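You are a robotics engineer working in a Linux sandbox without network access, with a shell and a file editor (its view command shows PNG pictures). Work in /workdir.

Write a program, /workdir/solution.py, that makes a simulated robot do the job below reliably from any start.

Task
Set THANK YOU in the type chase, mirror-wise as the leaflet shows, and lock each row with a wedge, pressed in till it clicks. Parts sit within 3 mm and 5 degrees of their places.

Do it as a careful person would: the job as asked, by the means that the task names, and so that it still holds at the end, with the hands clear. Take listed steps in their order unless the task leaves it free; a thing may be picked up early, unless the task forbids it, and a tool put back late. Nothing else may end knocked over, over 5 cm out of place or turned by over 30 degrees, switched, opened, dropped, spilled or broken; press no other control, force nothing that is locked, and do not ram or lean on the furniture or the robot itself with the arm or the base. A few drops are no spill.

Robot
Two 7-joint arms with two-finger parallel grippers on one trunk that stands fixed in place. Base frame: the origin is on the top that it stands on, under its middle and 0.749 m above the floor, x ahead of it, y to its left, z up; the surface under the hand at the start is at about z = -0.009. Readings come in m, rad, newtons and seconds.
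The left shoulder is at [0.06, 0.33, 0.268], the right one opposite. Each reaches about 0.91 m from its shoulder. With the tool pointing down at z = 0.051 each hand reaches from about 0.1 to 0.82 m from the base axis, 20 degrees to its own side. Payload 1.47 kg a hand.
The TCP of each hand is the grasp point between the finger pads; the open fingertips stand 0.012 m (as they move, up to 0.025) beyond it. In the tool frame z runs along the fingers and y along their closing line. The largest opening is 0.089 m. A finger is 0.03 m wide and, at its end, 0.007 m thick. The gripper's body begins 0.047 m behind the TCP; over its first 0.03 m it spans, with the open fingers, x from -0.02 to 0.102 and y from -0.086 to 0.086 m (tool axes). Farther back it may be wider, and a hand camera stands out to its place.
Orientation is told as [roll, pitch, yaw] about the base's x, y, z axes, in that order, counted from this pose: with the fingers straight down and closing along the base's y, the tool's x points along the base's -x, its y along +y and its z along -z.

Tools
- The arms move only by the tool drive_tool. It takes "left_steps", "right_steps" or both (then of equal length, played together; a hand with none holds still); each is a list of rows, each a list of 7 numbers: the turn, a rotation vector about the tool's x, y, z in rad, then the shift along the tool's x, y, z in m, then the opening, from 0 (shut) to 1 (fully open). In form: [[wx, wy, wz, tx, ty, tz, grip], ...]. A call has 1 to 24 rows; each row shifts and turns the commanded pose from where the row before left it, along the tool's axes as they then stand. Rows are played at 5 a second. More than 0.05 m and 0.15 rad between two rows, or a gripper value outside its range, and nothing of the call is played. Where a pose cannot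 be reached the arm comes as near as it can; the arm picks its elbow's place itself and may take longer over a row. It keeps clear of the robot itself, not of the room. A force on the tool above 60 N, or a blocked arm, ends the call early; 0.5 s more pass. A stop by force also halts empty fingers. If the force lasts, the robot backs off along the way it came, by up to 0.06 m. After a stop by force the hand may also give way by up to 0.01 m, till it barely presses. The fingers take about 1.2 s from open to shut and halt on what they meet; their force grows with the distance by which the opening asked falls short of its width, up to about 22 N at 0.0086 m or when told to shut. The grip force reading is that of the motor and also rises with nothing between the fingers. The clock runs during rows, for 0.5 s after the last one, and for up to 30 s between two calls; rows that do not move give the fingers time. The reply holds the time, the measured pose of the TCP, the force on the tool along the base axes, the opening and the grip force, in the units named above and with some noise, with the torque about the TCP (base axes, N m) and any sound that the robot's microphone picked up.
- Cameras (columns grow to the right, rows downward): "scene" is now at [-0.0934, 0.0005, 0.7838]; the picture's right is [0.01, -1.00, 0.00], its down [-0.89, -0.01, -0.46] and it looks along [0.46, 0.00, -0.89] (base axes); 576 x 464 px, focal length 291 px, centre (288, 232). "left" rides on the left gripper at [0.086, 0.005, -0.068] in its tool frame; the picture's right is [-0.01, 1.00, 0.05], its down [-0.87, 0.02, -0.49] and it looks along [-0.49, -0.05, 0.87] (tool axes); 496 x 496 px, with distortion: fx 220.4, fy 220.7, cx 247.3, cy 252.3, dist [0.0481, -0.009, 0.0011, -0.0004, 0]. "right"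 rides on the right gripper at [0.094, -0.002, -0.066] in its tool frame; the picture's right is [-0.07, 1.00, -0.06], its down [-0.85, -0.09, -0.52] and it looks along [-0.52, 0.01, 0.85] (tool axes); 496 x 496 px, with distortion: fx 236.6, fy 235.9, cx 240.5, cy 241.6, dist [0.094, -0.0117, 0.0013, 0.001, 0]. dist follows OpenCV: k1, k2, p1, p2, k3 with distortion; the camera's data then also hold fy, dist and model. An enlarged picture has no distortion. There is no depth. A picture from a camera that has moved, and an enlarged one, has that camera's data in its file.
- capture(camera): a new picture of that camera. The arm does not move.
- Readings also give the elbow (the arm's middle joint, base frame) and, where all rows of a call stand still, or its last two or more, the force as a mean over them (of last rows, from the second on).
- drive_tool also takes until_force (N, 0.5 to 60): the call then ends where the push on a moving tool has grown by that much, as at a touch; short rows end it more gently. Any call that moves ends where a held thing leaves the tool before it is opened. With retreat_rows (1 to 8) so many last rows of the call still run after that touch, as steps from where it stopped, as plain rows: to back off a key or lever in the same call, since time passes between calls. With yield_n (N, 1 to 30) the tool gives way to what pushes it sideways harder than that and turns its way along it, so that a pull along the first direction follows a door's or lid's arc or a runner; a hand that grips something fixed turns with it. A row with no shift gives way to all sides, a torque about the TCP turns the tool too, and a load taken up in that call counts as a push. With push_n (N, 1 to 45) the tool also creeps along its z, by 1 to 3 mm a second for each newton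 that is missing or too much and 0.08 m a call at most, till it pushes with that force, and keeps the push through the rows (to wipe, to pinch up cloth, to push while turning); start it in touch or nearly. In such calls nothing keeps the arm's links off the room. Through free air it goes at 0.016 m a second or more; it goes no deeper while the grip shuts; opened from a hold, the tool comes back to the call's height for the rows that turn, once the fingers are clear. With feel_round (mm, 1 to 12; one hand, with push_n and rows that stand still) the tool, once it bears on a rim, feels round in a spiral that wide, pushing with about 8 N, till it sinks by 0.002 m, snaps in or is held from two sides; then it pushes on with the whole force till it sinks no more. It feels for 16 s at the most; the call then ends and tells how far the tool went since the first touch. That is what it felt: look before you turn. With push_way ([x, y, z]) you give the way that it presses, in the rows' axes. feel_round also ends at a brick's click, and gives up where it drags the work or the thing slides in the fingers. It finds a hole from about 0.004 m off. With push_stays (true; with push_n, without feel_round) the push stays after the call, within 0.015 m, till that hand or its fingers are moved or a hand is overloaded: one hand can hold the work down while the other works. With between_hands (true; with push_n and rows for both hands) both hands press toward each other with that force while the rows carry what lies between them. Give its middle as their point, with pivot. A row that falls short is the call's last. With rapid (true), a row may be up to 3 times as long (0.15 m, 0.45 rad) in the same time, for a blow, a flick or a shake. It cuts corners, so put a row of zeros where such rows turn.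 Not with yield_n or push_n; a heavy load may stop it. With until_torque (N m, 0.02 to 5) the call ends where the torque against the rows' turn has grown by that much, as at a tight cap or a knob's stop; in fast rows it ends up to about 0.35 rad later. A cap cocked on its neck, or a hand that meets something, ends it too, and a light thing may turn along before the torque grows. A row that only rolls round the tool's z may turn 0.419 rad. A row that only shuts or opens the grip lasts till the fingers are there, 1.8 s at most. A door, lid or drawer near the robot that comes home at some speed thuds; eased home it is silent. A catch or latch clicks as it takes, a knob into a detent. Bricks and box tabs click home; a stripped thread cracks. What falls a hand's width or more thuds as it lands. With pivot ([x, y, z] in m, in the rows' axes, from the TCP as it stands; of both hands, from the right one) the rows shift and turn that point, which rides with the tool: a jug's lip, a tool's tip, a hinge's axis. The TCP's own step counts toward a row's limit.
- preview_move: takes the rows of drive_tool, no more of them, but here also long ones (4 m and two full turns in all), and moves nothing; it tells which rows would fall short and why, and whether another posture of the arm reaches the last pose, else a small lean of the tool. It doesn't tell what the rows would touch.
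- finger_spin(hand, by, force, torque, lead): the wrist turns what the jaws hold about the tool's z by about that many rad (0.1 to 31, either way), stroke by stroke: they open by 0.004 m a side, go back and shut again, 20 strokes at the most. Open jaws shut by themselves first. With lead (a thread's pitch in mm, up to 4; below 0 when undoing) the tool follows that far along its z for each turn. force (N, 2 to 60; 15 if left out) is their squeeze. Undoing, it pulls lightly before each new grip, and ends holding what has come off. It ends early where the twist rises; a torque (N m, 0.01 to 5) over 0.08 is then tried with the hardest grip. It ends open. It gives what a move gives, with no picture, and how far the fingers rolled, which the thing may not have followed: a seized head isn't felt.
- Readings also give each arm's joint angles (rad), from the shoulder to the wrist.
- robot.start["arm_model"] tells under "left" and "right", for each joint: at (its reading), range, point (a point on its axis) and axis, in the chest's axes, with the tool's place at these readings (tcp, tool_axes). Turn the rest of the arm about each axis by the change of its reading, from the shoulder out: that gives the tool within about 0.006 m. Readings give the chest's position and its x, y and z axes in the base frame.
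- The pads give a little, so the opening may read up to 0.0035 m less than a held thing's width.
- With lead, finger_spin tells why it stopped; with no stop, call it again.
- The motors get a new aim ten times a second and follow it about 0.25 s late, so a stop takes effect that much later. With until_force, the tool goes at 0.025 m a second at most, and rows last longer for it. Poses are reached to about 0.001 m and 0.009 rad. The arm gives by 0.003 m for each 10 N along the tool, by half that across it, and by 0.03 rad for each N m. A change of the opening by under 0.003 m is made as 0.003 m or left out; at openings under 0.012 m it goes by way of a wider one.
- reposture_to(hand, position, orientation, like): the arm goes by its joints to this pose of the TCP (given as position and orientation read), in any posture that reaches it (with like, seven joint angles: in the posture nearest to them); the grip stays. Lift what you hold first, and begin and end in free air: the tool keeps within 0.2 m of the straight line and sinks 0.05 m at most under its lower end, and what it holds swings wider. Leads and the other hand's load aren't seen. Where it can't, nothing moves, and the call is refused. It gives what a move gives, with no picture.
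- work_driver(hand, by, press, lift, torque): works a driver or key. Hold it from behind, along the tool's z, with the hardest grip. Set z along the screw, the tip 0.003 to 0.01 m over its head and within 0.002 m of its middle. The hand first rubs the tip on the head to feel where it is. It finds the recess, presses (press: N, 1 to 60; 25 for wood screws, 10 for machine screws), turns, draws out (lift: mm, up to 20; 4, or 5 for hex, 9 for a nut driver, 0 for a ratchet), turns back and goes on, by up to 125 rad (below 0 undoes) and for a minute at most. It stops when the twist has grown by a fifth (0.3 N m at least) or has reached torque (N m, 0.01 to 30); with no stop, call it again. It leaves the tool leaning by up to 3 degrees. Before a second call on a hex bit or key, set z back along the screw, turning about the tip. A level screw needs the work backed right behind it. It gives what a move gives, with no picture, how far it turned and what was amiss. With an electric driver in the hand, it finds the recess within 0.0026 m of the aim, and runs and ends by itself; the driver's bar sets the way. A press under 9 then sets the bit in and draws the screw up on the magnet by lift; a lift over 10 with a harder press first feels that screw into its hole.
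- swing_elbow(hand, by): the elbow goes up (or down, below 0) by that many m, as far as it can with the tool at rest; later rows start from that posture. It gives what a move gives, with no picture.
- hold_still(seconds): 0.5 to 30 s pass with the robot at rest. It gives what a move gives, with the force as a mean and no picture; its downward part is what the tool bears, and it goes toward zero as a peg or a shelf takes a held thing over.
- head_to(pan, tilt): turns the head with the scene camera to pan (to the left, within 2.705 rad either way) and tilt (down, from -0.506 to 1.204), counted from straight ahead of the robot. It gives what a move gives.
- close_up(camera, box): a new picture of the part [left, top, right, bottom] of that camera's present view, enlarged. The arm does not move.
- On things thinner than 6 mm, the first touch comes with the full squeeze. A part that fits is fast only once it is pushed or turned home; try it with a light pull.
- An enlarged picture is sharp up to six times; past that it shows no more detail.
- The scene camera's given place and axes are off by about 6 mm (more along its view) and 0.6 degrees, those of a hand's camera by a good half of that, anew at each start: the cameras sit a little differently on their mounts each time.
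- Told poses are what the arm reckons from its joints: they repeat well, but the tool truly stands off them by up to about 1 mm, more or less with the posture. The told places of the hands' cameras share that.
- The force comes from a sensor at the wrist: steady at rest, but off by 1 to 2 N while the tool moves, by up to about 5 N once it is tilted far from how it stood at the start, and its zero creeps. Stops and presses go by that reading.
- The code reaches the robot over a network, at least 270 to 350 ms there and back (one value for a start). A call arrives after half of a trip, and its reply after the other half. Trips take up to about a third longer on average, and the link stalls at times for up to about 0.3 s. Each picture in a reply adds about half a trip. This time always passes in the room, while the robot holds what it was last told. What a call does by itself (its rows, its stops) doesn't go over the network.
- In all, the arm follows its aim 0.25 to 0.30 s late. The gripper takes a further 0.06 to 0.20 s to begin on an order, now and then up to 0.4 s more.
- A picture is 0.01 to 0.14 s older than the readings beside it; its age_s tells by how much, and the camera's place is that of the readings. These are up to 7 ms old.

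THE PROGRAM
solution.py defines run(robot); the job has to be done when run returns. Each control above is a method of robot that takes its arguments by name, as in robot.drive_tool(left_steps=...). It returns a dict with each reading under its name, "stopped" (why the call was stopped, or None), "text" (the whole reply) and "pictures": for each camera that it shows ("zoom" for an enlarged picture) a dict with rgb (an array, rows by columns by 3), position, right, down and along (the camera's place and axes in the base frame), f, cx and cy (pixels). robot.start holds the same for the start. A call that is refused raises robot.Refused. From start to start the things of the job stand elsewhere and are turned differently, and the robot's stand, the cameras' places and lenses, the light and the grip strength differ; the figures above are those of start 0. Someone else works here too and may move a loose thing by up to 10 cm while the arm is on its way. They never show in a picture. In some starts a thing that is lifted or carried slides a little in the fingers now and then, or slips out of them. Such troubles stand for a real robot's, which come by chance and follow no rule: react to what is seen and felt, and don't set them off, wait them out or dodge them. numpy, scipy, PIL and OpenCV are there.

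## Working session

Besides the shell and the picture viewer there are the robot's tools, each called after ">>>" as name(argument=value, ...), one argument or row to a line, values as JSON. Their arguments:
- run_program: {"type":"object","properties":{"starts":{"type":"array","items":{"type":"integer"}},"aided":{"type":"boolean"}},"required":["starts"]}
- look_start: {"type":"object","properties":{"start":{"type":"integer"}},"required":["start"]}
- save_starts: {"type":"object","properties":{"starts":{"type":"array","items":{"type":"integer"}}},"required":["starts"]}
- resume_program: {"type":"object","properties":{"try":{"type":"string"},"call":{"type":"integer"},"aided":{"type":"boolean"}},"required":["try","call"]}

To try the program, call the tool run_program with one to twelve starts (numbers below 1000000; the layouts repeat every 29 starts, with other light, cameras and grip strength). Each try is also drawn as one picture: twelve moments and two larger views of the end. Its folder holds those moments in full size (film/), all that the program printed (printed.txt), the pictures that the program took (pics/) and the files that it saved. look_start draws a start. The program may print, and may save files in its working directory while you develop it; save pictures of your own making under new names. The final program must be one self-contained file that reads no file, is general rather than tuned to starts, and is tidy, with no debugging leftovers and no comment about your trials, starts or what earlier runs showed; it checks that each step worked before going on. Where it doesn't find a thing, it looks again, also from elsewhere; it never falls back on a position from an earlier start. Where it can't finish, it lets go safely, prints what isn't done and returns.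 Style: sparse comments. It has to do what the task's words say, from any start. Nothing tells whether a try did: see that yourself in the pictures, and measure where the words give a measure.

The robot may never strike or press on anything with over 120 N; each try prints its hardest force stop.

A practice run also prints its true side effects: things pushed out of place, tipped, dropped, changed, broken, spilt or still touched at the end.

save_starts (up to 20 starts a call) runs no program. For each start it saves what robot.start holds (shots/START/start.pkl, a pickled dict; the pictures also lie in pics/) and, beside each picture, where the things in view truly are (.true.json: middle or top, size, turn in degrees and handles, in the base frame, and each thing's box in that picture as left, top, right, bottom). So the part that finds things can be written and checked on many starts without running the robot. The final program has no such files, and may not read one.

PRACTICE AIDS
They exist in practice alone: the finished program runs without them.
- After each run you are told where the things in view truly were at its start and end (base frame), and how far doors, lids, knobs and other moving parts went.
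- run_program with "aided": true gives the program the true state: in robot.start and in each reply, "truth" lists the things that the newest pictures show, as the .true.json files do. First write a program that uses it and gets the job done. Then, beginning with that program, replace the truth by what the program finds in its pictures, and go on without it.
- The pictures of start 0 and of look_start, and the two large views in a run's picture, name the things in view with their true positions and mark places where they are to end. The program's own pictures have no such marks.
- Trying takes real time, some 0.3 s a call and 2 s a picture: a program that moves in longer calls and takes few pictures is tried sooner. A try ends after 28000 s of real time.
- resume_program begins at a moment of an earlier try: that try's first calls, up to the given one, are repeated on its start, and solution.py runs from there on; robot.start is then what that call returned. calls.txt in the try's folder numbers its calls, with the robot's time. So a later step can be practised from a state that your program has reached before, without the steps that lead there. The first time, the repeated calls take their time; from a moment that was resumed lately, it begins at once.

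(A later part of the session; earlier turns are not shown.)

```bash
cd /workdir && cat src/e_arm.py src/f_room.py
```

```text
# ---------------------------------------------------------------- arms

OPEN = 0.089
FINGER = 0.016  # half the width of a finger


def fingertip(opening):
    """How far the fingertips stand beyond the TCP: they ride on swinging links."""
    return np.sqrt(0.055 ** 2 - (opening / 2 - 0.009) ** 2) - 0.030


def lattice(xs, ys, zs, radius):
    return [(x, y, z, radius) for x in xs for y in ys for z in zs]


@functools.cache
def finger_balls(opening):
    y, tip = opening / 2, fingertip(opening)
    balls = lattice(np.linspace(-FINGER, FINGER, 11), (y, y + 0.007), tip - np.array([0, 0.008, 0.02, 0.04]), 0)
    balls += lattice((-0.008, 0, 0.008), [y + 0.013], tip - np.array([0.008, 0.02, 0.032]), 0)
    return np.vstack([balls, np.array(balls) * (1, -1, 1, 1)])


def finger_boxes(tool, opening):
    return [Box(tool * Pose((0, s * (opening / 2 + 0.008), fingertip(opening) - 0.04)), (0.0175, 0.0075, 0.041))
            for s in (-1, 1)]


def gap(balls, others):
    between = np.linalg.norm(balls[:, None, :3] - others[:, :3], axis=-1)
    return (between - balls[:, 3:] - others[:, 3]).min()


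def rod(a, b, radius, count):
    return np.column_stack([np.linspace(a, b, count), np.full(count, radius)])


def placed(pose, balls):
    return np.column_stack([pose(balls[:, :3]), balls[:, 3]])


class Arm:
    """One arm's kinematics, its latest readings and its camera."""

    def __init__(self, name, start):
        self.name = name
        model = start["arm_model"][name]
        chest = Pose(start["chest position"], np.array(start["chest axes"]).T)
        self.at, self.limits = np.array(model["at"]), np.array(model["range"])
        self.points = chest(np.vstack([model["point"], model["tcp"]]))
        self.axes = unit(np.array(model["axis"]) @ chest.R.T)
        self.tool_axes = rot(rotvec(chest.R @ np.array(model["tool_axes"]).T))
        self.outward = SIDE[name] * np.sign(self.forward(np.zeros(7))[2][:, 1:2])
        self.read(start)
        self.lens = start["pictures"][name]
        self.mount = self.pose.inv() * camera_pose(self.lens)
        self.mount_error = Pose()
        self.white = np.zeros(3)
        self.aim, self.opening = self.pose, OPEN
        self.parked = False
        self.part = self.grasp = None

    def read(self, reply):
        turn = Rotation.from_euler("xyz", reply[self.name + "_orientation"]).as_matrix()
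        self.pose = Pose(reply[self.name + "_position"], turn @ DOWN)
        self.q = np.array(reply[self.name + "_joint angles"])
        self.force = np.array(reply[self.name + "_force"])  #D
        self.width = reply[self.name + "_grip_width"]

    def aimed(self, goal):
        """Keeps track of the commanded pose, from which rows start; the measured one scatters about it."""
        share = 0.2 if alike(self.pose, goal, 2 * MM, 0.015) else 1
        self.aim = goal.moved(share * (self.pose.p - goal.p), share * rotvec(self.pose.R @ goal.R.T))

    def forward(self, q):
        R, points, axes = np.eye(3), [self.points[0]], []
        for i in range(7):
            axes.append(R @ self.axes[i])
            R = R @ rot(self.axes[i] * (q[i] - self.at[i]))
            points.append(points[-1] + R @ (self.points[i + 1] - self.points[i]))
        return Pose(points[-1], R @ self.tool_axes), np.array(points[:-1]), np.array(axes)

    def solve(self, goal, seed):
        """Joint angles for a tool pose, with the upper arm's roll left as in the seed."""
        q = np.array(seed, float)
        for _ in range(22):
            pose, points, axes = self.forward(q)
            error = np.r_[goal.p - pose.p, 0.2 * cv2.Rodrigues(goal.R @ pose.R.T)[0].ravel()]
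            if np.linalg.norm(error) < 1e-4:
                q[[4, 6]] = wrap(q[[4, 6]])
                return q if np.all((q > self.limits[:, 0] + 0.06) & (q < self.limits[:, 1] - 0.06)) else None
            J = np.hstack([np.cross(axes, pose.p - points), 0.2 * axes]).T * (1, 1, 0, 1, 1, 1, 1)
            step = J.T @ np.linalg.solve(J @ J.T + 1e-4 * np.eye(6), error)
            q += step * min(1, 0.5 / np.abs(step).max())
        return None

    def postures(self, goal):
        """Ways to reach a pose, the elbow-up one first, as (awkwardness, joint angles)."""
        reach = goal.p - self.points[0]
        if np.linalg.norm(goal((0, 0, -0.247)) - self.points[0]) > 0.72:
            return
        heading = -SIDE[self.name] * np.arctan2(reach[1], reach[0])
        ways = [(0, 0, 0), (0.5, 0.6, 0), (0.5, -0.6, 0)]
        if np.hypot(*reach[:2]) < 0.26:
            ways += [(3, roll, np.pi) for roll in (0.3, -0.3, 0.7, -0.7)]
        for awkward, roll, wrist in ways:
            seed = np.array([heading - roll, -0.2, roll, 2.6, wrist, 0.74 * np.cos(wrist), 0])
            pose, _, axes = self.forward(seed)
            twist = pose.R.T @ goal.R
            seed[6] = np.arctan2(twist[1, 0] - twist[0, 1], twist[0, 0] + twist[1, 1]) * (axes[6] @ pose.R[:, 2])
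            q = self.solve(goal, seed)
            if q is not None:
                yield awkward, q

    def hand_balls(self, opening):
        y, tip = opening / 2, fingertip(opening)
        knuckle = min(0.05 + y, 0.082)
        balls = lattice((-0.012, 0.012), [y + 0.011], [tip - 0.05], 0.007)
        balls += list(rod((0, y + 0.015, tip - 0.052), (0, knuckle - 0.006, -0.04 - 0.45 * y), 0.011, 4))
        balls += lattice((-0.014, 0.014), (0.012, 0.036), (-0.057, -0.08), 0.015)
        balls += lattice([0], [0.012], (-0.11, -0.14, -0.17), 0.04)
        balls += lattice([-0.052], [0.012], (-0.085, -0.11), 0.01)
        camera = [np.r_[self.mount((0, 0, -0.012)), 0.02], np.r_[self.mount.p + (-0.025, 0, -0.035), 0.012]]
        return np.vstack([balls, np.array(balls) * (1, -1, 1, 1), camera])

    def balls(self, q, opening):
        """Balls round the column and upper arm, the forearm, and the wrist and hand."""
        pose, (shoulder, _, _, elbow, _, wrist, _), axes = self.forward(q)
        out, along = axes * self.outward, axes[4] * np.sign(axes[4] @ (elbow - wrist))
        foot = shoulder * (1, 1, 0) + 0.014 * EX
        upper = [rod(foot, foot + 0.07 * EZ, 0.059, 4), rod(shoulder * (1, 1, 0.4), shoulder, 0.064, 6),
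                 rod(shoulder - 0.085 * out[1], (shoulder + 3 * elbow) / 4, 0.055, 5), np.r_[elbow, 0.055]]
        forearm = [rod(wrist + 0.12 * along, wrist + 0.27 * along, 0.048, 4), np.r_[elbow + 0.07 * out[3], 0.058],
                   np.r_[wrist + 0.06 * out[5], 0.04]]
        tips = lattice((-0.011, 0.011), (-opening / 2 - 0.005, opening / 2 + 0.005), (0.018, 0), 0.006)
        hand = np.vstack([tips, self.hand_balls(opening), rod((0, 0, -0.19), (0, 0, -0.25), 0.042, 3)])
        return np.vstack(upper), np.vstack(forearm), np.vstack([placed(pose, hand), np.r_[wrist, 0.045]])


def rows_between(start, goal, opening, step=0.03, turn=0.12):
    w = rotvec(start.R.T @ goal.R)
    n = int(max(1, np.ceil(np.linalg.norm(goal.p - start.p) / step), np.ceil(np.linalg.norm(w) / turn)))
    return [[*map(float, w / n), *map(float, (goal.p - start.p) / n @ start.R @ rot(w * i / n)), opening / OPEN]
            for i in range(n)]


def raw_pixels(lens, pose, points):
    d = pose.local(points)
    xy = np.clip(d[:, :2] / np.maximum(d[:, 2:], 1e-3), -1.5, 1.5)
    r2 = (xy ** 2).sum(1, keepdims=True)
    k1, k2 = lens.get("dist", (0, 0))[:2]
    return xy * (1 + k1 * r2 + k2 * r2 ** 2) * lens["f"] + (lens["cx"], lens["cy"])


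class Body:
    """The robot's controls, in base coordinates."""

    def __init__(self, robot):
        self.robot = robot
        self.arms = {name: Arm(name, robot.start) for name in SIDE}
        self.clicks = self.bumps = 0

    def call(self, control, **arguments):
        try:
            reply = getattr(self.robot, control)(**arguments)
        except self.robot.Refused as refusal:
            raise Trouble(f"{control} was refused: {refusal}") from None
        if "left_position" in reply:
            for arm in self.arms.values():
                arm.read(reply)
            self.clicks += any(sound in str(reply.get("heard")) for sound in ("snap", "click"))
            self.bumps += any(sign in (reply["stopped"] or "") for sign in ("blocked", "passed its limit"))
        return reply

    def drive(self, arm, goal, step=0.02, **options):
        """Moves in a straight line from the commanded pose. Tells whether a touch ended the move early."""
        start, arm.parked = arm.aim, False
        rows = rows_between(start, goal, arm.opening, step)
        for i in range(0, len(rows), 24):
            reply = self.call("drive_tool", **{arm.name + "_steps": rows[i:i + 24]}, **options)
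            if reply["stopped"]:
                break
        way = unit(goal.p - start.p)
        arm.aimed(Pose(start.p + way * (way @ (arm.pose.p - start.p)), goal.R) if reply["stopped"] else goal)
        self.check_hold(arm)
        if reply["stopped"] and not options or "out of reach" in reply["text"]:
            raise Trouble(f"the {arm.name} arm did not arrive: {reply['stopped'] or 'out of reach'}")
        return bool(reply["stopped"])

    def approach(self, arm, goal, force=4.0):
        return self.drive(arm, goal, 0.005, until_force=force)

    def touch(self, arm, goal, force=4.0):
        return self.drive(arm, goal, 0.0025, until_force=force)

    def push(self, arm, force):
        """Presses along the fingers and gives way to the side, so that the work is not shoved along."""
        rows = [[0, 0, 0, 0, 0, 0, arm.opening / OPEN]] * 10
        self.call("drive_tool", **{arm.name + "_steps": rows}, push_n=force, yield_n=1.5)
        arm.aim = arm.pose
        note("push", force, arm.pose.p * 1e3, arm.force)  #D

    def push_home(self, arm, forces):
        """Presses harder and harder till something clicks, then eases off by the same steps."""
        clicks, used = self.clicks, []
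        for force in forces:
            self.push(arm, force)
            if self.clicks > clicks:
                break
            used.append(force)
        else:
            self.drive(arm, arm.aim.moved(arm.aim.R[:, 2] * 0.006), 0.0005, until_force=10.0)
        for force in reversed(used):
            self.push(arm, force)

    def reposture(self, arm, goal, q):
        """Goes by the joints. Tells whether the robot took the order."""
        arm.parked = False
        angles = Rotation.from_matrix(goal.R @ DOWN).as_euler("xyz")
        try:
            reply = self.call("reposture_to", hand=arm.name, position=goal.p.tolist(), orientation=angles.tolist(),
                              like=q.tolist())
        except Trouble:
            return False
        arm.aimed(goal)
        self.check_hold(arm)
        if reply["stopped"] or np.linalg.norm(arm.pose.p - goal.p) > 0.005:
            raise Trouble(f"the {arm.name} arm did not arrive: {reply['stopped']}")
        return True

    def swing_to(self, arm, goal, q):
        """Goes to a posture at once or, where the robot finds no such way, bit by bit."""
        if not self.reposture(arm, goal, q):
            steps = [(arm.forward(step)[0], step) for step in np.linspace(arm.q, q, 5)[1:-1]]
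            for pose, step in steps + [(goal, q)]:
                if not self.reposture(arm, pose, step):
                    self.drive(arm, pose)

    def grip(self, arm, opening):
        arm.opening = float(np.clip(opening, 0, OPEN))
        self.call("drive_tool", **{arm.name + "_steps": [[0, 0, 0, 0, 0, 0, arm.opening / OPEN]] * 2})

    def check_hold(self, arm):
        part = arm.part
        if part is not None:
            part.pose = arm.pose * arm.grasp.inv()
            if arm.width < 2 * part.extent(np.round(arm.grasp.R[:, 1])) - 6 * MM:
                arm.part, part.lost = None, True
                raise Trouble(f"the {part.kind} is not in the fingers")

    def close_up(self, camera, lens, pose, points, error):
        uv = raw_pixels(lens, pose, points)
        size = lens["rgb"].shape[1::-1]
        low, high = np.clip(uv.min(0), 0, np.array(size) - 40), np.clip(uv.max(0), 40, size)
        picture = self.call("close_up", camera=camera, box=[*map(int, low), *map(int, high)])["pictures"]["zoom"]
        return view_of(picture, error)

    def look(self, arm, point, radius, masked=True):
        if radius is None:
            return None
        pose = arm.pose * arm.mount
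        ring = point + radius * np.vstack([pose.R.T[:2], -pose.R.T[:2]])
        view = self.close_up(arm.name, arm.lens, pose, ring, arm.mount_error)
        if masked:
            links = Box(arm.pose * Pose((0, 0, fingertip(arm.width) - 0.06)), (0.016, 0.08, 0.021))
            for box in finger_boxes(arm.pose, arm.width) + [links]:
                view.valid &= ~covered(view, box.corners(), 3)
        return view


def view_of(picture, error):
    return View(picture["rgb"], camera_pose(picture) * error, picture["f"], (picture["cx"] - 0.5, picture["cy"] - 0.5))


# ---------------------------------------------------------------- what is known of the room

BOARD = 0.008  # thickness of the type boards
LEAFLET = np.array([0.42, 0.153, 0.265])  # a card that leans back from the middle of its foot
BASKET = np.array([0.25, 0.33, 0.092])
SHELF = 0.65  # the underside of the wall shelf
POST = rod((0, 0, 0), (-0.05, 0, 0.75), 0.052, 16)
HALF_TURN = Pose(R=rot(EZ * np.pi))


def upper_face(pose):
    axis = np.abs(pose.R[2]).argmax()
    return np.eye(3)[axis] * np.sign(pose.R[2, axis])


def face_up(face):
    return next(R for R in FACES if R[2] @ face > 0.9)


def tilt_of(pose):
    return np.arccos(min(1, np.abs(pose.R[2]).max()))


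def upright(pose):
    return upper_face(pose)[2] > 0


def levelled(pose):
    return pose.moved(turn=swing(pose.R @ upper_face(pose), EZ)) if tilt_of(pose) < 0.08 else pose


def corner_gap(a, b):
    return np.where(np.minimum(a, b) > 0, np.hypot(a, b), np.maximum(a, b))


class Part:
    def __init__(self, kind, scale, pose):
        self.kind, self.shape, self.pose = kind, shape_of(kind, scale), pose
        self.sure = False  # a hand's camera has shown what it is and which way up it lies
        self.examined = self.lost = False
        self.carries = 0
        self.seat = None  # its pose in the chase once it is set

    @property
    def box(self):
        return Box(self.pose, self.shape.half)

    def extent(self, direction):
        return np.abs(direction) @ self.shape.half


class Place:
    def __init__(self, row, index):
        self.row, self.index, self.kind = row, index, [*ROWS[row], WEDGE][index]
        self.part, self.clicks_before = None, 0
        self.clicked = self.blocked = False

    def seat(self, scale):
        """Rows run from the right end of their slot; the wedge goes in at the left end."""
        left, right, middle = SLOTS[self.row]
        before = sum(WIDTH[letter] + 0.2 for letter in ROWS[self.row][:self.index])
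        x = left + 0.4 + WIDTH[WEDGE] / 2 if self.kind == WEDGE else right - before - WIDTH[self.kind] / 2
        return Pose(np.array([x, middle, -SLOT_DEPTH]) * scale * MM + shape_of(self.kind, scale).half * EZ)

    def vacate(self):
        self.part.seat = None
        self.part, self.clicked = None, False

    @property
    def done(self):
        return self.part is not None and (self.kind != WEDGE or self.clicked)

    def __str__(self):
        return f"the {self.kind} of {ROWS[self.row]}"


class Room:
    def __init__(self):
        self.scale, self.table = 1.0, -0.005
        self.chase = self.leaflet = self.basket = self.wall = None
        self.doubt = 0.02
        self.parts, self.flat_spots = [], []

    @property
    def loose(self):
        return [part for part in self.parts if part.seat is None]

    def move_chase(self, pose):
        self.chase = pose
        for part in self.parts:
            if part.seat is not None:
                part.pose = pose * part.seat

    def frame_boxes(self):
        """The bars of the chase round its slots."""
        x, y, half = CHASE[0] / 2, CHASE[1] / 2, SLOT_WIDTH / 2
        (_, _, upper), (_, _, lower) = SLOTS
        bars = [(-x, x, upper + half, y), (-x, x, lower + half, upper - half), (-x, x, -y, lower - half)]
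        for left, right, middle in SLOTS:
            bars += [(-x, left, middle - half, middle + half), (right, x, middle - half, middle + half)]
        size = self.scale * MM / 2
        return [Box(self.chase * Pose(np.array([a + b, c + d, -CHASE[2]]) * size),
                    np.array([b - a, d - c, CHASE[2] - 1]) * size) for a, b, c, d in bars]

    def surfaces(self, point):
        """The heights of what a part may lie on there."""
        below = np.r_[point[:2], self.chase.p[2] - 2 * MM]
        if chase_box(self.chase, self.scale).distance(below) > 0:
            return [self.table, self.table + BOARD]
        in_slot = min(box.distance(below) for box in self.frame_boxes()) > 5 * MM
        return [self.chase.p[2], self.chase.p[2] - in_slot * SLOT_DEPTH * self.scale * MM]

    def ledges(self):
        """The free parts of the frame on either side of the short slot."""
        return [self.chase(np.array([x, -38, 0]) * self.scale * MM) for x in (-80, 80)]

    def find_large_things(self, view, wood):
        card = np.array([(-0.5, 1, 1), (-0.5, 0, 0), (0.5, 0, 0), (0.5, 1, 1)]) * LEAFLET
        ahead = Pose((0.48, 0, self.table), rot(-EZ * np.pi / 2))
        lines = itertools.pairwise(card / (1, 3, 3))
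        self.leaflet = fit_outline(view, wood, lines, ahead, (0.36, 0.18), 0.48) or self.leaflet
        if self.leaflet is None:
            return
        wood = np.where(covered(view, self.leaflet(card), 3), 1, wood)
        lines = [((-0.18, 0, 0), (0, 0, 0)), ((0, 0, 0), (0, 0.27, 0)), ((0, 0.295, 0.085), (-0.1, 0.295, 0.085))]
        if corner := fit_outline(view, wood, lines, self.leaflet * Pose((-0.37, -0.21, 0)), (0.18, 0.048), 0.096):
            self.basket = Box(corner * Pose(BASKET / (-2, 2, 2) + (0.004, -0.012, 0)), BASKET / 2)
        beside = Pose((0.2, -0.7, self.table), self.leaflet.R)
        self.wall = fit_outline(view, wood, [(0.4 * EY, -0.4 * EY)], beside, (0.24, 0), 0.096) or self.wall

    def open_ground(self, top):
        """Where a view shows the work top rather than a wall or one of the large things."""
        uv = np.dstack(np.indices(top.valid.shape)[::-1])[2::4, 2::4]
        free = np.all([self.wide_gaps(top.ground(uv, self.table + z)) > -self.doubt for z in (0.01, 0.05, 0.09)], 0)
        return top.valid & (cv2.resize(np.uint8(free), top.valid.shape[::-1], interpolation=cv2.INTER_NEAREST) > 0)

    def find_flat_spots(self, top, hidden):
        ground, pixel = top.ground(np.dstack(np.indices(hidden.shape)[::-1]), self.table), top.pixel(EZ * self.table)
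        busy = np.linalg.norm(cv2.GaussianBlur(top.edges(1.0), (0, 0), 1.5), axis=-1)
        busy += hidden | ~top.valid | (self.wide_gaps(ground) < 0.05)
        busy = cv2.GaussianBlur(cv2.dilate(busy, disc(0.032 / pixel)), (0, 0), 4)
        handy = (np.abs(ground[..., 0] - 0.32) < 0.2) & (np.abs(ground[..., 1]) < 0.36)
        self.flat_spots = [ground[v, u] for u, v in peaks_of((1 - busy) * handy, 0.04 / pixel, 0.6)[:12]]

    def wide_gaps(self, points):
        """Clearance from the walls, the shelf and the large things, whose places are known only roughly."""
        gaps = [max([0.55] + [part.pose.p[1] + 0.13 for part in self.parts]) - points[..., 1]]
        if self.leaflet is not None:
            (x, y, z), (w, d, h) = np.moveaxis(self.leaflet.local(points), -1, 0), LEAFLET
            gaps += [corner_gap(np.maximum((z * d - y * h) / np.hypot(d, h), z - h), np.abs(x) - w / 2),
                     0.2 - y, corner_gap(-0.14 - y, SHELF + self.doubt - points[..., 2])]
        if self.basket is not None:
            gaps.append(self.basket.distance(points))
        if self.wall is not None:
            gaps.append(-self.wall.local(points)[..., 0] - 0.01)
        return np.min(gaps, axis=0) - self.doubt

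    def wide_gap(self, balls):
        return (self.wide_gaps(balls[:, :3]) - balls[:, 3]).min()

    def part_gap(self, balls, skip=()):
        return min([(part.box.distance(balls[:, :3]) - balls[:, 3]).min() for part in self.parts if part not in skip],
                   default=1.0)

    def chase_gap(self, balls):
        if self.chase is None:
            return 1.0
        return (chase_box(self.chase, self.scale).distance(balls[:, :3]) - balls[:, 3]).min()

    def floor_gap(self, balls):
        return min(self.chase_gap(balls), (balls[:, 2] - balls[:, 3]).min() - self.table - BOARD)
```

```bash
cd /workdir && cat src/g_plan.py src/h_scout.py
```

```text
# ---------------------------------------------------------------- planning

HOVER = 0.06
OWN_GAP = 0.014  # the robot refuses to come closer to itself
EXTRA_MOVE = 3.0  # the cost of putting a part down and taking it anew

Reach = collections.namedtuple("Reach", "cost hover q")
Pick = collections.namedtuple("Pick", "cost arm grasp opening reach in_row")
Move = collections.namedtuple("Move", "cost part pick rest reach place")


def tight(clearance, wanted):
    return 3 * max(0, 1 - clearance / wanted) ** 2


def cheapest(options, enough=0.0):
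    best = None
    for option in filter(None, options):
        if best is None or option.cost < best.cost:
            best = option
        if best.cost <= enough:
            break
    return best


def grasp_at(part, tip, back, closing):
    """The tool's pose in the part's axes, with the middle of the fingertips at tip."""
    R = np.column_stack([np.cross(closing, -back), closing, -back])
    return Pose(tip + back * fingertip(2 * part.extent(closing)), R)


def setting_grasps(part):
    """By the ends, high enough to clear the frame, with no finger beside the neighbour."""
    tip = np.array([min(0, part.extent(EX) - FINGER - MM), 0,
                    (SLOT_DEPTH * part.shape.scale + 2.3) * MM - part.extent(EZ)])
    return [grasp_at(part, tip, EZ, closing) for closing in (EY, -EY)]


def turning_grasps(part, up):
    """Leaning so that the fingers clear both the face it lies on and the one it is to stand on."""
    clear = (1.5 if part.kind == WEDGE else 2.2) * MM
    for new_up, (lean, cost), side in itertools.product((EX, -EX) if up[2] else (EZ,),
                                                        ((1.05, 0), (0.93, 0.6), (0.8, 1.5), (0.6, 2.0)), (1, -1)):
        tip = sum(a * (clear + FINGER * k - part.extent(a)) for a, k in ((up, np.sin(lean)), (new_up, np.cos(lean))))
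        yield cost, grasp_at(part, tip, up * np.cos(lean) + new_up * np.sin(lean), side * np.cross(up, new_up)), new_up


def carrying_grasps(part, up):
    """Upright or leaning, over the middle or, to keep off something close by, over one end."""
    pad = np.array(lattice(np.arange(-15, 16, 2), [0], np.arange(-15, 0, 2), 0))[:, :3] * MM
    for along, lean, aside, depth in itertools.product([s * np.roll(up, k) for k in (1, 2) for s in (1, -1)],
                                                       (0, 0.26, 0.52, 0.79), (0, 0.008, 0.016, 0.022),
                                                       (0.016, 0.01, 0.005)):
        low = max(2.5 * MM - part.extent(up), part.extent(up) - depth - 0.01 * lean)
        corner = up * low + along * (FINGER * (1 - lean / 0.79) + aside)
        back = up * np.cos(lean) + along * np.sin(lean)
        tip = corner + FINGER * (up * np.sin(lean) - along * np.cos(lean))
        for side in (1, -1):
            grasp = grasp_at(part, tip, back, side * np.cross(up, along))
            if (np.abs(tip + pad @ grasp.R.T) < part.shape.half - 1.5 * MM * np.abs(up)).all(1).mean() > 0.13:
                yield lean + 50 * aside + 0.008 / depth - 0.5, grasp, up


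def finger_overlap(part, grasp):
    """How far the part reaches in between the fingers."""
    return fingertip(2 * part.extent(grasp.R[:, 1])) - Box(grasp.inv(), part.shape.half).corners()[:, 2].min()


def under_fingers(tool, opening):
    """Where something may lie that has stopped the fingers on their way down."""
    lowest = min((tool((x, 0, fingertip(opening))) for x in (-FINGER, FINGER)), key=lambda point: point[2])
    middle = Pose(lowest, rot(EZ * np.arctan2(-tool.R[0, 1], tool.R[1, 1])))
    return [Box(middle * Pose((0, side * (opening / 2 + 0.004), -0.01)), (0.04, 0.005, 0.0102)) for side in (1, -1)]


def way_out(tool, pose):
    """The direction in which the tool leaves a part, scaled to a unit rise."""
    way = pose.R @ upper_face(pose) - tool.R[:, 2]
    return way / max(way[2], 0.5)


class Planner:
    def __init__(self, arms, room):
        self.arms, self.room = arms, room
        self.failures, self.felt = [], []
        self.parking = {}
        for name, arm in arms.items():
            pose = Pose((0.32, 0.38 * SIDE[name], 0.25), rot(EZ * np.pi) @ DOWN)
            self.parking[name] = Reach(0, pose, next(arm.postures(pose))[1])

    def arm_gaps(self, arm, q, opening, other_q=None):
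        """The arm's clearance from the robot itself and from the room."""
        other = self.arms[OTHER[arm.name]]
        fixed = np.vstack([POST, *other.balls(self.parking[other.name].q if other_q is None else other_q, OPEN)])
        upper, forearm, hand = arm.balls(q, opening)
        moving = np.vstack([forearm, hand])
        return min(gap(hand, upper), gap(moving, fixed)), self.room.wide_gap(moving)

    def posture(self, arm, tool, hover, opening):
        best = None
        for awkward, q in arm.postures(tool):
            if best is not None and best.cost <= awkward:
                break
            above = arm.solve(hover, q)
            if above is None:
                continue
            own, wide = np.min([self.arm_gaps(arm, angles, opening) for angles in (q, above)], axis=0)
            if own > OWN_GAP and wide > 0:
                spare = np.minimum(q - arm.limits[:, 0], arm.limits[:, 1] - q).min()
                cost = awkward + tight(own - OWN_GAP, 0.015) / 2 + tight(wide, 0.02) + tight(spare, 0.25)
                best = cheapest([best, Reach(cost, hover, above)])
                if best.cost < 0.5:
                    break
        if best is None:
            return None
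        failed = sum(who is arm and alike(pose, hover, 0.012, 0.15) for who, pose in self.failures)
        return best._replace(cost=best.cost + 1.5 * failed)

    def reach(self, arm, part, pose, grasp, opening, in_row=False):
        """What it costs to bring the open fingers round a part that lies at a pose."""
        tool, room = pose * grasp, self.room
        way = way_out(tool, pose)
        fingers, hand = placed(tool, finger_balls(round(opening, 3))), placed(tool, arm.hand_balls(opening))
        if room.floor_gap(hand) < 2 * MM or fingers[:, 2].min() < pose.p[2] - part.extent(pose.R[2]) + MM:
            return None
        swept = np.vstack([balls + np.r_[way * rise, 0] for balls in (fingers, hand) for rise in (0, 0.012)]
                          + [placed(tool, finger_balls(round(2 * part.extent(grasp.R[:, 1]), 3)))])
        skip = [p for p in room.parts if p is part or in_row and p.seat is not None]
        near = min(room.part_gap(swept, skip), 3 * room.chase_gap(swept), room.floor_gap(hand))
        if near < 0.5 * MM or room.wide_gap(swept) < 0:
            return None
        reach = self.posture(arm, tool, tool.moved(way * HOVER), opening)
        felt = sum(any(box.distance(fingers[:, :3]).min() < 0 for box in boxes) for boxes in self.felt)
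        return reach and reach._replace(cost=reach.cost + tight(near, 4 * MM) + 4 * felt)

    def pick(self, arm, part, pose, grasp, cost=0.0, in_row=False):
        for play, extra in ((0.011, 0), (0.006, 0.8)):
            opening = 2 * part.extent(grasp.R[:, 1]) + play
            if reach := self.reach(arm, part, pose, grasp, opening, in_row):
                far = np.linalg.norm(pose.p - arm.points[0])
                travel = 0.04 * np.abs(reach.q - arm.q).max() + 0.5 * far + 50 * max(0, far - 0.66)
                return Pick(cost + extra + reach.cost + travel, arm, grasp, opening, reach, in_row)
        return None

    def settings(self, part, place):
        """The ways to hold a part at its place, as (arm, grasp, its pose there, reach)."""
        seat = self.room.chase * place.seat(self.room.scale)
        return [(arm, turn * grasp, seat * turn, reach)
                for arm in self.arms.values() for grasp in setting_grasps(part)
                if (reach := self.reach(arm, part, seat, grasp, 2 * part.extent(EY) + 0.006, in_row=True))
                for turn in (Pose(), HALF_TURN)[:1 + (part.kind in EITHER_WAY)]]

    def direct(self, part, pose, place, settings):
        return cheapest(Move(pick.cost + reach.cost + 0.06 * np.abs(reach.q - pick.reach.q).max(),
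                             part, pick, rest, reach, place)
                        for arm, grasp, rest, reach in settings
                        if (pick := self.pick(arm, part, pose, grasp, in_row=alike(pose, rest, 0.012, 0.3))))

    def picks(self, part, pose, grasps):
        """Each arm's best few picks, each with the face that is to be up afterwards."""
        found, grasps = [], sorted(grasps(part, upper_face(pose)), key=lambda g: g[0])
        for arm in self.arms.values():
            own = []
            for cost, grasp, up in grasps:
                if len(own) == 4 and own[-1][0].cost < cost + 0.5:
                    break
                if pick := self.pick(arm, part, pose, grasp, cost):
                    own = sorted(own + [(pick, up)], key=lambda p: p[0].cost)[:4]
            found += own
        return sorted(found, key=lambda p: p[0].cost)

    def spots(self, part, away):
        spots = [(0.0, p) for p in self.room.ledges()] + [(0.8, p + EZ * BOARD / 2) for p in self.room.flat_spots]
        for cost, point in spots:
            if away and np.linalg.norm(point - part.pose.p) < 0.06:
                continue
            free = self.room.part_gap(np.r_[point + EZ * 0.008, np.linalg.norm(part.shape.half)][None], [part])
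            if free > MM:
                yield (2 - cost if away else cost) + tight(free, 0.006) / 3, point

    def put_downs(self, part, picks, onward, away=False):
        for spot_cost, point in sorted(self.spots(part, away), key=lambda s: s[0]):
            moves = []
            for yaw, (pick, up) in itertools.product(ANGLES[::6], picks):
                rest = Pose(point + EZ * part.extent(up), rot(EZ * (yaw + self.room.chase.yaw)) @ face_up(up))
                if reach := self.reach(pick.arm, part, rest, pick.grasp, pick.opening):
                    cost = pick.cost + reach.cost + spot_cost + 0.06 * np.abs(reach.q - pick.reach.q).max()
                    moves.append(Move(cost, part, pick, rest, reach, None))
            best = None
            for move in sorted(moves, key=lambda m: m.cost):
                if best is not None and best.cost < move.cost + 0.6:
                    break
                if (further := onward(move.rest)) is not None:
                    best = cheapest([best, move._replace(cost=move.cost + further)])
            yield best

    def transfer(self, part, grasps, onward, away=False):
        picks = self.picks(part, part.pose, grasps)
        return cheapest(self.put_downs(part, picks, onward, away), picks[0][0].cost + 1.6) if picks else None

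    def next_move(self, part, place):
        """Sets the part, or turns it up, or carries it to where that can be done, or clears a neighbour away."""
        seat = self.room.chase * place.seat(self.room.scale)
        needed = np.column_stack([Box(seat, part.shape.half * (0.6, 0.6, 1)).corners(), np.full(8, 0.014)])
        settings = self.settings(part, place)
        skip = [p for p in self.room.parts if p is part or p.seat is not None]
        if not settings or self.room.part_gap(needed, skip) < 0:
            return self.clearing(seat.p, part)

        def onward(pose):
            if upright(pose):
                best = self.direct(part, pose, place, settings)
            else:
                best = cheapest(pick for pick, _ in self.picks(part, pose, turning_grasps))
            return best and best.cost

        move = None
        if upright(part.pose):
            move = self.direct(part, part.pose, place, settings)
        elif tilt_of(part.pose) < 0.05:
            move = self.transfer(part, turning_grasps, onward)
        if move is None or move.cost > EXTRA_MOVE:
            carry = self.transfer(part, carrying_grasps, onward)
            move = cheapest([move, carry and carry._replace(cost=carry.cost + EXTRA_MOVE - 1 + 2 * part.carries)])
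        return move or self.clearing(part.pose.p, part)

    def clearing(self, point, spared):
        for part in sorted(self.room.loose, key=lambda p: np.linalg.norm(p.pose.p - point)):
            if part is not spared and np.linalg.norm(part.pose.p - point) < 0.08:
                if move := self.transfer(part, carrying_grasps, lambda pose: 0.0, away=True):
                    return move
        spared.lost = True
        raise Trouble(f"no way was found to bring the {spared.kind} to its place")

    def viewpoint(self, arms, point, distance, eyes=()):
        """An arm and a reach that put its camera on a point, from another side than the given eyes."""
        options = []
        for arm, yaw, lean, farther in itertools.product(arms, ANGLES[::4], (0, 0.3, -0.3), (0, 0.05)):
            R = rot(EZ * yaw) @ DOWN @ rot(-EY * lean)
            camera = Pose(R=R) * arm.mount
            tool = Pose(point - camera((0, 0, distance + farther)), R)
            side = unit(-camera.R[:2, 2])
            repeat = sum(max(0, 0.4 + side @ unit((eye - point)[:2])) ** 2 for eye in eyes)
            travel = 0.05 * (3 - np.trace(arm.pose.R.T @ R)) + 0.3 * arm.parked
            travel += 2 * np.linalg.norm(point - arm.points[0])
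            options.append((repeat + travel + abs(lean) + 10 * farther, arm, tool))
        best, owner = None, None
        for cost, arm, tool in sorted(options, key=lambda o: o[0]):
            if best is not None and best.cost < cost + 0.1:
                break
            reach = self.posture(arm, tool, tool, arm.width)
            if reach and (best is None or reach.cost + cost < best.cost):
                best, owner = reach._replace(cost=reach.cost + cost), arm
        if best is None:
            raise Unreachable("no hand can look there")
        return owner, best

    def path_gap(self, arm, q):
        """The least clearance in a posture, as a share of what is wanted on the way."""
        tool, room = arm.forward(q)[0], self.room
        own, wide = self.arm_gaps(arm, q, arm.width, self.arms[OTHER[arm.name]].q)
        low = placed(tool, np.vstack([finger_balls(round(arm.width, 3))[::4], arm.hand_balls(arm.width)]))
        if arm.part is not None:
            load = np.column_stack([Box(tool * arm.grasp.inv(), arm.part.shape.half).corners(), np.zeros(8)])
            low, wide = np.vstack([low, load]), min(wide, room.wide_gap(load))
        return min((own - OWN_GAP + 0.004) / 0.012, (wide + room.doubt / 2) / (0.02 + room.doubt / 2),
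                   min(room.part_gap(low, [arm.part]), room.floor_gap(low)) / 0.012)

    def route(self, arm, reach):
        """Stations through which the arm gets to a reach by its joints without meeting anything."""
        def lifted(pose, q, rise):
            return arm.solve(pose.moved(EZ * rise), q)

        def tucked(q):
            return np.array([q[0] + q[2], -0.6, 0, 2.65, 0, 1.09, q[6]])

        @functools.cache
        def leg(a, b):
            count = int(np.abs(np.subtract(a, b) * (1, 1, 1, 1, 0.7, 0.7, 0.3)).max() / 0.05) + 3
< truncated lines 282-425 >
...roject(ball[:3]).astype(int).tolist()
                cv2.circle(hidden, centre, int((ball[3] + margin) / view.pixel(ball[:3])), 1, -1)
        return hidden > 0

    def map_room(self, views):
        wide, top = views[0], overhead(views, MAP_LOW, MAP_HIGH, self.room.table, 0.0015)
        self.room.find_large_things(wide, woodiness(wide, robot_white(wide), self.behind_robot(wide, 0.02)))
        self.room.find_flat_spots(top, self.behind_robot(top, 0.03))
        return top

    def align_scene(self, views, guess):
        """Corrects the head camera by where a hand has seen the chase."""
        room = self.room
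        pose = guess
        for reach in (6 * MM, 2 * MM):
            pose, _ = refine(shape_of("chase", room.scale), pose, views[1:], reach, FLAT)
        if not alike(pose, room.chase, 0.05, 0.05):
            raise Trouble("the chase has been moved")
        error = room.chase * pose.inv()
        self.scene_error = error * self.scene_error
        for view in views:
            view.pose = error * view.pose
        room.table = room.chase.p[2] - CHASE[2] * room.scale * MM
        self.map_room(views)
        return room.chase

    def seek_chase(self, views, z, scales, least):
        """The chase's pose and scale, from the head camera's views or, failing that, from the hands' cameras."""
        pose, scale, support = find_chase(self.map_room(views), robot_white(views[0]), z, scales)
        note("chase sought", _ps(pose), scale * 204, support)  #D
        if support > least:
            return pose, scale
        for point in np.array(MIDDLE):
            with contextlib.suppress(Unreachable):
                top = overhead([self.visit(np.r_[point, z], 0.33, 0.24)[1]], point - 0.22, point + 0.22, z, 0.0015)
                pose, scale, support = find_chase(top, guessed_white(top), z, scales)
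                note("chase sought by hand", _ps(pose), scale * 204, support)  #D
                if support > least + 0.15:
                    return pose, scale
        raise Trouble("the chase was not found")

    def prepare(self):
        room = self.room
        self.scene_error, room.parts = Pose(), []
        views = self.scene_views()
        seen, room.scale = self.seek_chase(views, room.table + CHASE[2] * MM, (0.93, 1, 1.07), 0.5)
        room.chase = seen
        arms = sorted(self.arms.values(), key=lambda a: np.linalg.norm(a.points[0] - seen.p))
        self.fit_chase(self.visit(seen.p, 0.32, 0.16, arms=arms[:1])[1])
        seen = self.align_scene(views, seen)
        for arm in arms:
            self.calibrate(arm, free_scale=arm is arms[0])
        self.align_scene(views, seen)
        room.doubt = 0.006
        self.spot(views, WORK_LOW, WORK_HIGH, robot_white(views[0]))

    def calibrate(self, arm, free_scale):
        """Looks at the chase from all round and feels its height, to learn how the camera really sits."""
        room, views, fits = self.room, [], []
        arm.mount_error = Pose()
        for distance, offset in ((0.27, (0.06, 0)), (0.18, (-0.04, 0)), (0.25, (-0.05, 0.04)), (0.18, (0.04, 0)),
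                                 (0.2, (0, -0.04))):
            self.visit(room.chase((*offset, 0)), distance, None, views, [arm])
            views.append(self.look(arm, room.chase.p, 0.135))
            self.fit_chase(views[-1])
            fits.append(refine(shape_of("chase", room.scale), room.chase, views[-1:], 2 * MM)[0])
        floors = [(x, middle, -SLOT_DEPTH) for _, _, middle in SLOTS for x in range(-40, 41, 8)]
        arm.white = colour_at(views[-1], room.chase(np.array(floors) * MM))
        arm.mount_error, room.chase, room.scale = hand_eye(views, fits, room.scale, self.feel_chase(arm), free_scale)

    def feel_chase(self, arm):
        room, opening = self.room, 0.025
        tools = [Pose(point + EZ * fingertip(opening), rot(EZ * yaw) @ DOWN)
                 for point in room.ledges() for yaw in ANGLES[::6]]
        reach = cheapest(reach._replace(cost=reach.cost + 0.2 * np.abs(reach.q - arm.q).max()) for tool in tools
                         if (reach := self.planner.posture(arm, tool, tool.moved(EZ * 0.04), opening)))
        if reach is None:
            return room.chase.p[2]
        self.grip(arm, opening)
        self.go(arm, reach)
        touched = self.touch(arm, reach.hover.moved(-EZ * 0.053), 3.0)
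        height = arm.pose.p[2] - fingertip(opening)
        note("felt", height * 1e3, "seen", room.chase.p[2] * 1e3)  #D
        self.drive(arm, reach.hover)
        self.grip(arm, 0.07)
        if not touched or abs(height - room.chase.p[2]) > 0.012:
            raise Trouble("the chase was not felt where it was seen")
        return height

    def fit_chase(self, view):
        room = self.room
        shape, covers = shape_of("chase", room.scale), [part.box for part in room.parts]
        pose, support = refine(shape, room.chase, [view], 3 * MM, FLAT, covers)
        for shift in ((-3, 0, 0), (3, 0, 0), (0, -3, 0), (0, 3, 0), (-6, 0, 0), (6, 0, 0)):
            other = refine(shape, pose * Pose(np.array(shift) * MM), [view], 3 * MM, FLAT, covers)
            if other[1] > support + 0.015:
                pose, support = other
        if support < 0.75:
            top = overhead([view], room.chase.p[:2] - 0.17, room.chase.p[:2] + 0.17, room.chase.p[2], 0.0012)
            poses = [room.chase.moved(EZ * z, EZ * a) for z in (-0.008, 0, 0.008) for a in np.linspace(-0.06, 0.06, 5)]
            guesses = [refine(shape, guess, [view], 7 * MM, FLAT, covers)[0]
                       for guess in sweep(shape, top, poses, 0.036, 0.004)]
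            pose, support = best_fit(shape, guesses + [pose], [view], freedom=FLAT, covers=covers)
        note("chase", _ps(pose), support)  #D
        self.chase_lost = support < 0.6
        if self.chase_lost:
            raise Trouble("the chase is not where it was")
        room.move_chase(pose)

    def missing(self):
        wanted = collections.Counter([*"".join(ROWS), *[WEDGE] * len(ROWS)])
        return list(wanted - collections.Counter(part.kind for part in self.room.parts))

    def covers(self, part=None):
        return [p.box for p in self.room.parts if p is not part] + self.room.frame_boxes()

    def refit(self, part, view):
        """Finds a part again near where it was. Tells whether it is there."""
        covers = [box for box in self.covers(part) if box.distance(part.pose.p) < 0.04]
        pose, support = refine(part.shape, part.pose, [view], covers=covers)
        if support < 0.75 or not part.sure:
            turned = [part.pose.moved(turn=EZ * a) for a in (-0.2, -0.1, 0, 0.1, 0.2)]
            guesses = sweep(part.shape, view, turned, 0.014, 0.002, covers)
            guesses = [refine(part.shape, g, [view], 3.5 * MM, covers=covers)[0] for g in guesses]
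            pose, support = best_fit(part.shape, guesses + [pose], [view], reach=2 * MM, covers=covers)
        note("  refit", part.kind, _ps(pose), support, "moved", (pose.p - part.pose.p) * 1e3)  #D
        if support < 0.6:
            return False
        part.pose = self.settled(part.shape, pose, (pose.p[2] + part.pose.p[2]) / 2, [view], covers)
        plain = part.examined or support > 0.74 and tilt_of(pose) < 0.1
        part.sure = part.kind != WEDGE and upright(pose) or part.sure and plain
        return True

    def settled(self, shape, pose, height, views, covers):
        """Pictures tell height poorly: a part that seems to lie flat on a known surface is taken to do so."""
        room, pose = self.room, levelled(pose)
        level = min((top + np.abs(pose.R[2]) @ shape.half for top in room.surfaces(pose.p)),
                    key=lambda z: abs(z - height))
        rise = level - pose.p[2]
        if tilt_of(pose) > 0.01 or abs(rise) > (7 if abs(level - height) < 4 * MM else 5) * MM:
            return pose
        ray = np.mean([unit(view.pose.p - pose.p) for view in views], 0)
        return refine(shape, pose.moved(ray * rise / ray[2]), views, 1.5 * MM, SLIDING, covers)[0]

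    def check_round(self, part, view):
        """Brings a part and the loose ones round it up to date."""
        part.lost = not self.refit(part, view)
        if part.lost:
            raise Trouble(f"the {part.kind} is not where it was")
        for other in self.room.loose:
            if other is not part and view.shows(view.project(other.box.corners())).mean() > 0.7:
                self.refit(other, view)

    def spot(self, views, low, high, white):
        """Adds the letters that the views of one standpoint show, and notes lumps that may be other parts."""
        room, z = self.room, self.room.table + BOARD / 2
        top = overhead(views, low, high, z + 0.02, 0.0007)
        allowed = room.open_ground(top)
        found = find_letters(top, allowed, z + 0.026, room.scale, views if len(views) == 1 else None)
        for letter, pose in {letter: pose for _, letter, pose in sorted(found, key=lambda f: f[0])}.items():
            known = next((part for part in room.parts if part.kind == letter), None)
            note("  letter", letter, _ps(pose))  #D
            if known is None:
                room.parts.append(Part(letter, room.scale, levelled(pose)))
            elif known.seat is None and np.linalg.norm((known.pose.p - pose.p)[:2]) > 0.015:
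                known.pose, known.sure = levelled(pose), False
        for part in room.parts:
            allowed &= ~covered(top, part.box.corners(), 4)
        corners = chase_box(room.chase, room.scale).corners()
        warm = np.float32(allowed & covered(top, corners[1::2]) & ((top.smooth(1) - white)[..., 2] > 0.3))
        for kind, uv in itertools.product(self.missing(), peaks_of(cv2.GaussianBlur(warm, (0, 0), 8), 20, 0.6)[:3]):
            note("  warm", top.ground(uv, room.chase.p[2] + 0.012) * 1e3)  #D
            self.suspects.append((0.95, kind, Pose(top.ground(uv, room.chase.p[2] + 0.012))))
        on_chase = covered(top, corners, 4)
        points = [(point, 0) for point in lumps(top, allowed & ~on_chase, z + 0.009)[:14]]
        points += [(point, 0.1) for point in lumps(top, allowed & on_chase, z + 0.016)[:6]]
        for kind, (point, doubt) in itertools.product(self.missing()[-3:], points):
            pose, support = resting_fit(shape_of(kind, room.scale), top, point, FACES[1::2], [top],
                                        freedom=FREE * (1, 1, 0.05, 1, 1, 1))
            if support > 0.4:
                red, yellow = tint(top, pose, white)
                brass = yellow > 0.4 and yellow - red > 0.26
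                score = support + (0.12 if kind == WEDGE else -0.1) * brass - 0.15 * (yellow < 0.25) - doubt
                self.suspects.append((score, kind, pose))

    def follow_up(self, least):
        for score, kind, pose in sorted(self.suspects, key=lambda s: -s[0]):
            seen = self.dismissed + [part.pose.p for part in self.room.parts]
            if score > least and kind in self.missing() and all(np.hypot(*(p - pose.p)[:2]) > 0.022 for p in seen):
                note("  lump", kind, _ps(pose), score)  #D
                self.dismissed.append(pose.p)
                with contextlib.suppress(Unreachable):
                    self.examine(pose)

    def examine(self, guess):
        """Looks at a thing from three sides to tell whether it is a missing part, and which way up."""
        room, views, guesses = self.room, [], []
        covers = [box for box in self.covers() if box.distance(guess.p) < 0.05]
        shapes = [shape_of(kind, room.scale) for kind in self.missing()]

        def plausible(shape, pose):
            bottom = pose.p[2] - np.abs(pose.R[2]) @ shape.half - room.table
            return (np.linalg.norm((pose.p - guess.p)[:2]) < 0.03 and -0.004 < bottom < 0.036
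                    and room.part_gap(np.r_[pose.p, 0.004][None]) > 0)

        for _ in range(3):
            arm, view = self.visit(guess.p, 0.17, 0.05, views)
            views.append(view)
            top = overhead([view], guess.p[:2] - 0.05, guess.p[:2] + 0.05, guess.p[2], 0.0004)
            fits = [(shape, *resting_fit(shape, top, guess.p, [face], [view], covers))
                    for shape in shapes for face in FACES + [guess.R]]
            letters = find_letters(top, top.valid, guess.p[2] + 0.005, room.scale, [view])
            fits += [(shape_of(letter, room.scale), pose, support)
                     for support, letter, pose in letters if letter in self.missing()]
            fits = [(shape, pose) for shape, pose, support in fits
                    if support > 0.5 and plausible(shape, pose) and tint(view, pose, arm.white)[1] > 0.1]
            guesses += sorted(fits, key=lambda fit: evidence(*fit, [view], covers))[-3:]
            if not guesses:
                return

        def best_of(options):
            for reach in (4 * MM, 2 * MM):
                options = [(s, refine(s, pose, views, reach, covers=covers)[0]) for s, pose in options]
            note("   options", [(s.kind, *np.round(evidence(s, p, views, covers), 2).tolist()) for s, p in options])  #D
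            return max(((evidence(*fit, views, covers), *fit) for fit in options), key=lambda rated: rated[0])

        pose = best_of(guesses)[2]
        (_, support), shape, pose = best_of([(s, pose * turn) for s in shapes for turn in [Pose(), *HALF_TURNS]])
        note("  examined", shape.kind, _ps(pose), upper_face(pose), support, tint(view, pose, arm.white))  #D
        if support > 0.68 and plausible(shape, pose):
            part = Part(shape.kind, room.scale, self.settled(shape, pose, pose.p[2], views, covers))
            part.sure = part.examined = True
            room.parts.append(part)

    def survey(self):
        room, views = self.room, self.scene_views()
        top, white = self.map_room(views), robot_white(views[0])
        _, support = refine(shape_of("chase", room.scale), room.chase, [top], 4 * MM, SLIDING,
                            [part.box for part in room.parts])
        if support < 0.6 or self.chase_lost:
            room.move_chase(self.seek_chase(views, room.chase.p[2], [room.scale], 0.35)[0])
        self.chase_lost, self.suspects, self.dismissed = False, [], []
        self.spot(views, WORK_LOW, WORK_HIGH, white)

    def scan(self, point, views=()):
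        point = np.r_[point[:2], self.room.table + BOARD]
        arm, view = self.visit(point, 0.3, 0.15, views)
        self.spot([view], point[:2] - 0.14, point[:2] + 0.14, arm.white)
        return view

    def search(self, points, kinds, least):
        """Looks round each point from two sides till no part of these kinds is missing."""
        self.follow_up(0.8)
        for point in points:
            views = []
            with contextlib.suppress(Unreachable):
                while len(views) < 2 and set(kinds) & set(self.missing()):
                    views.append(self.scan(point, views))
                    self.follow_up(0.8)
        if set(kinds) & set(self.missing()):
            self.follow_up(least)
```

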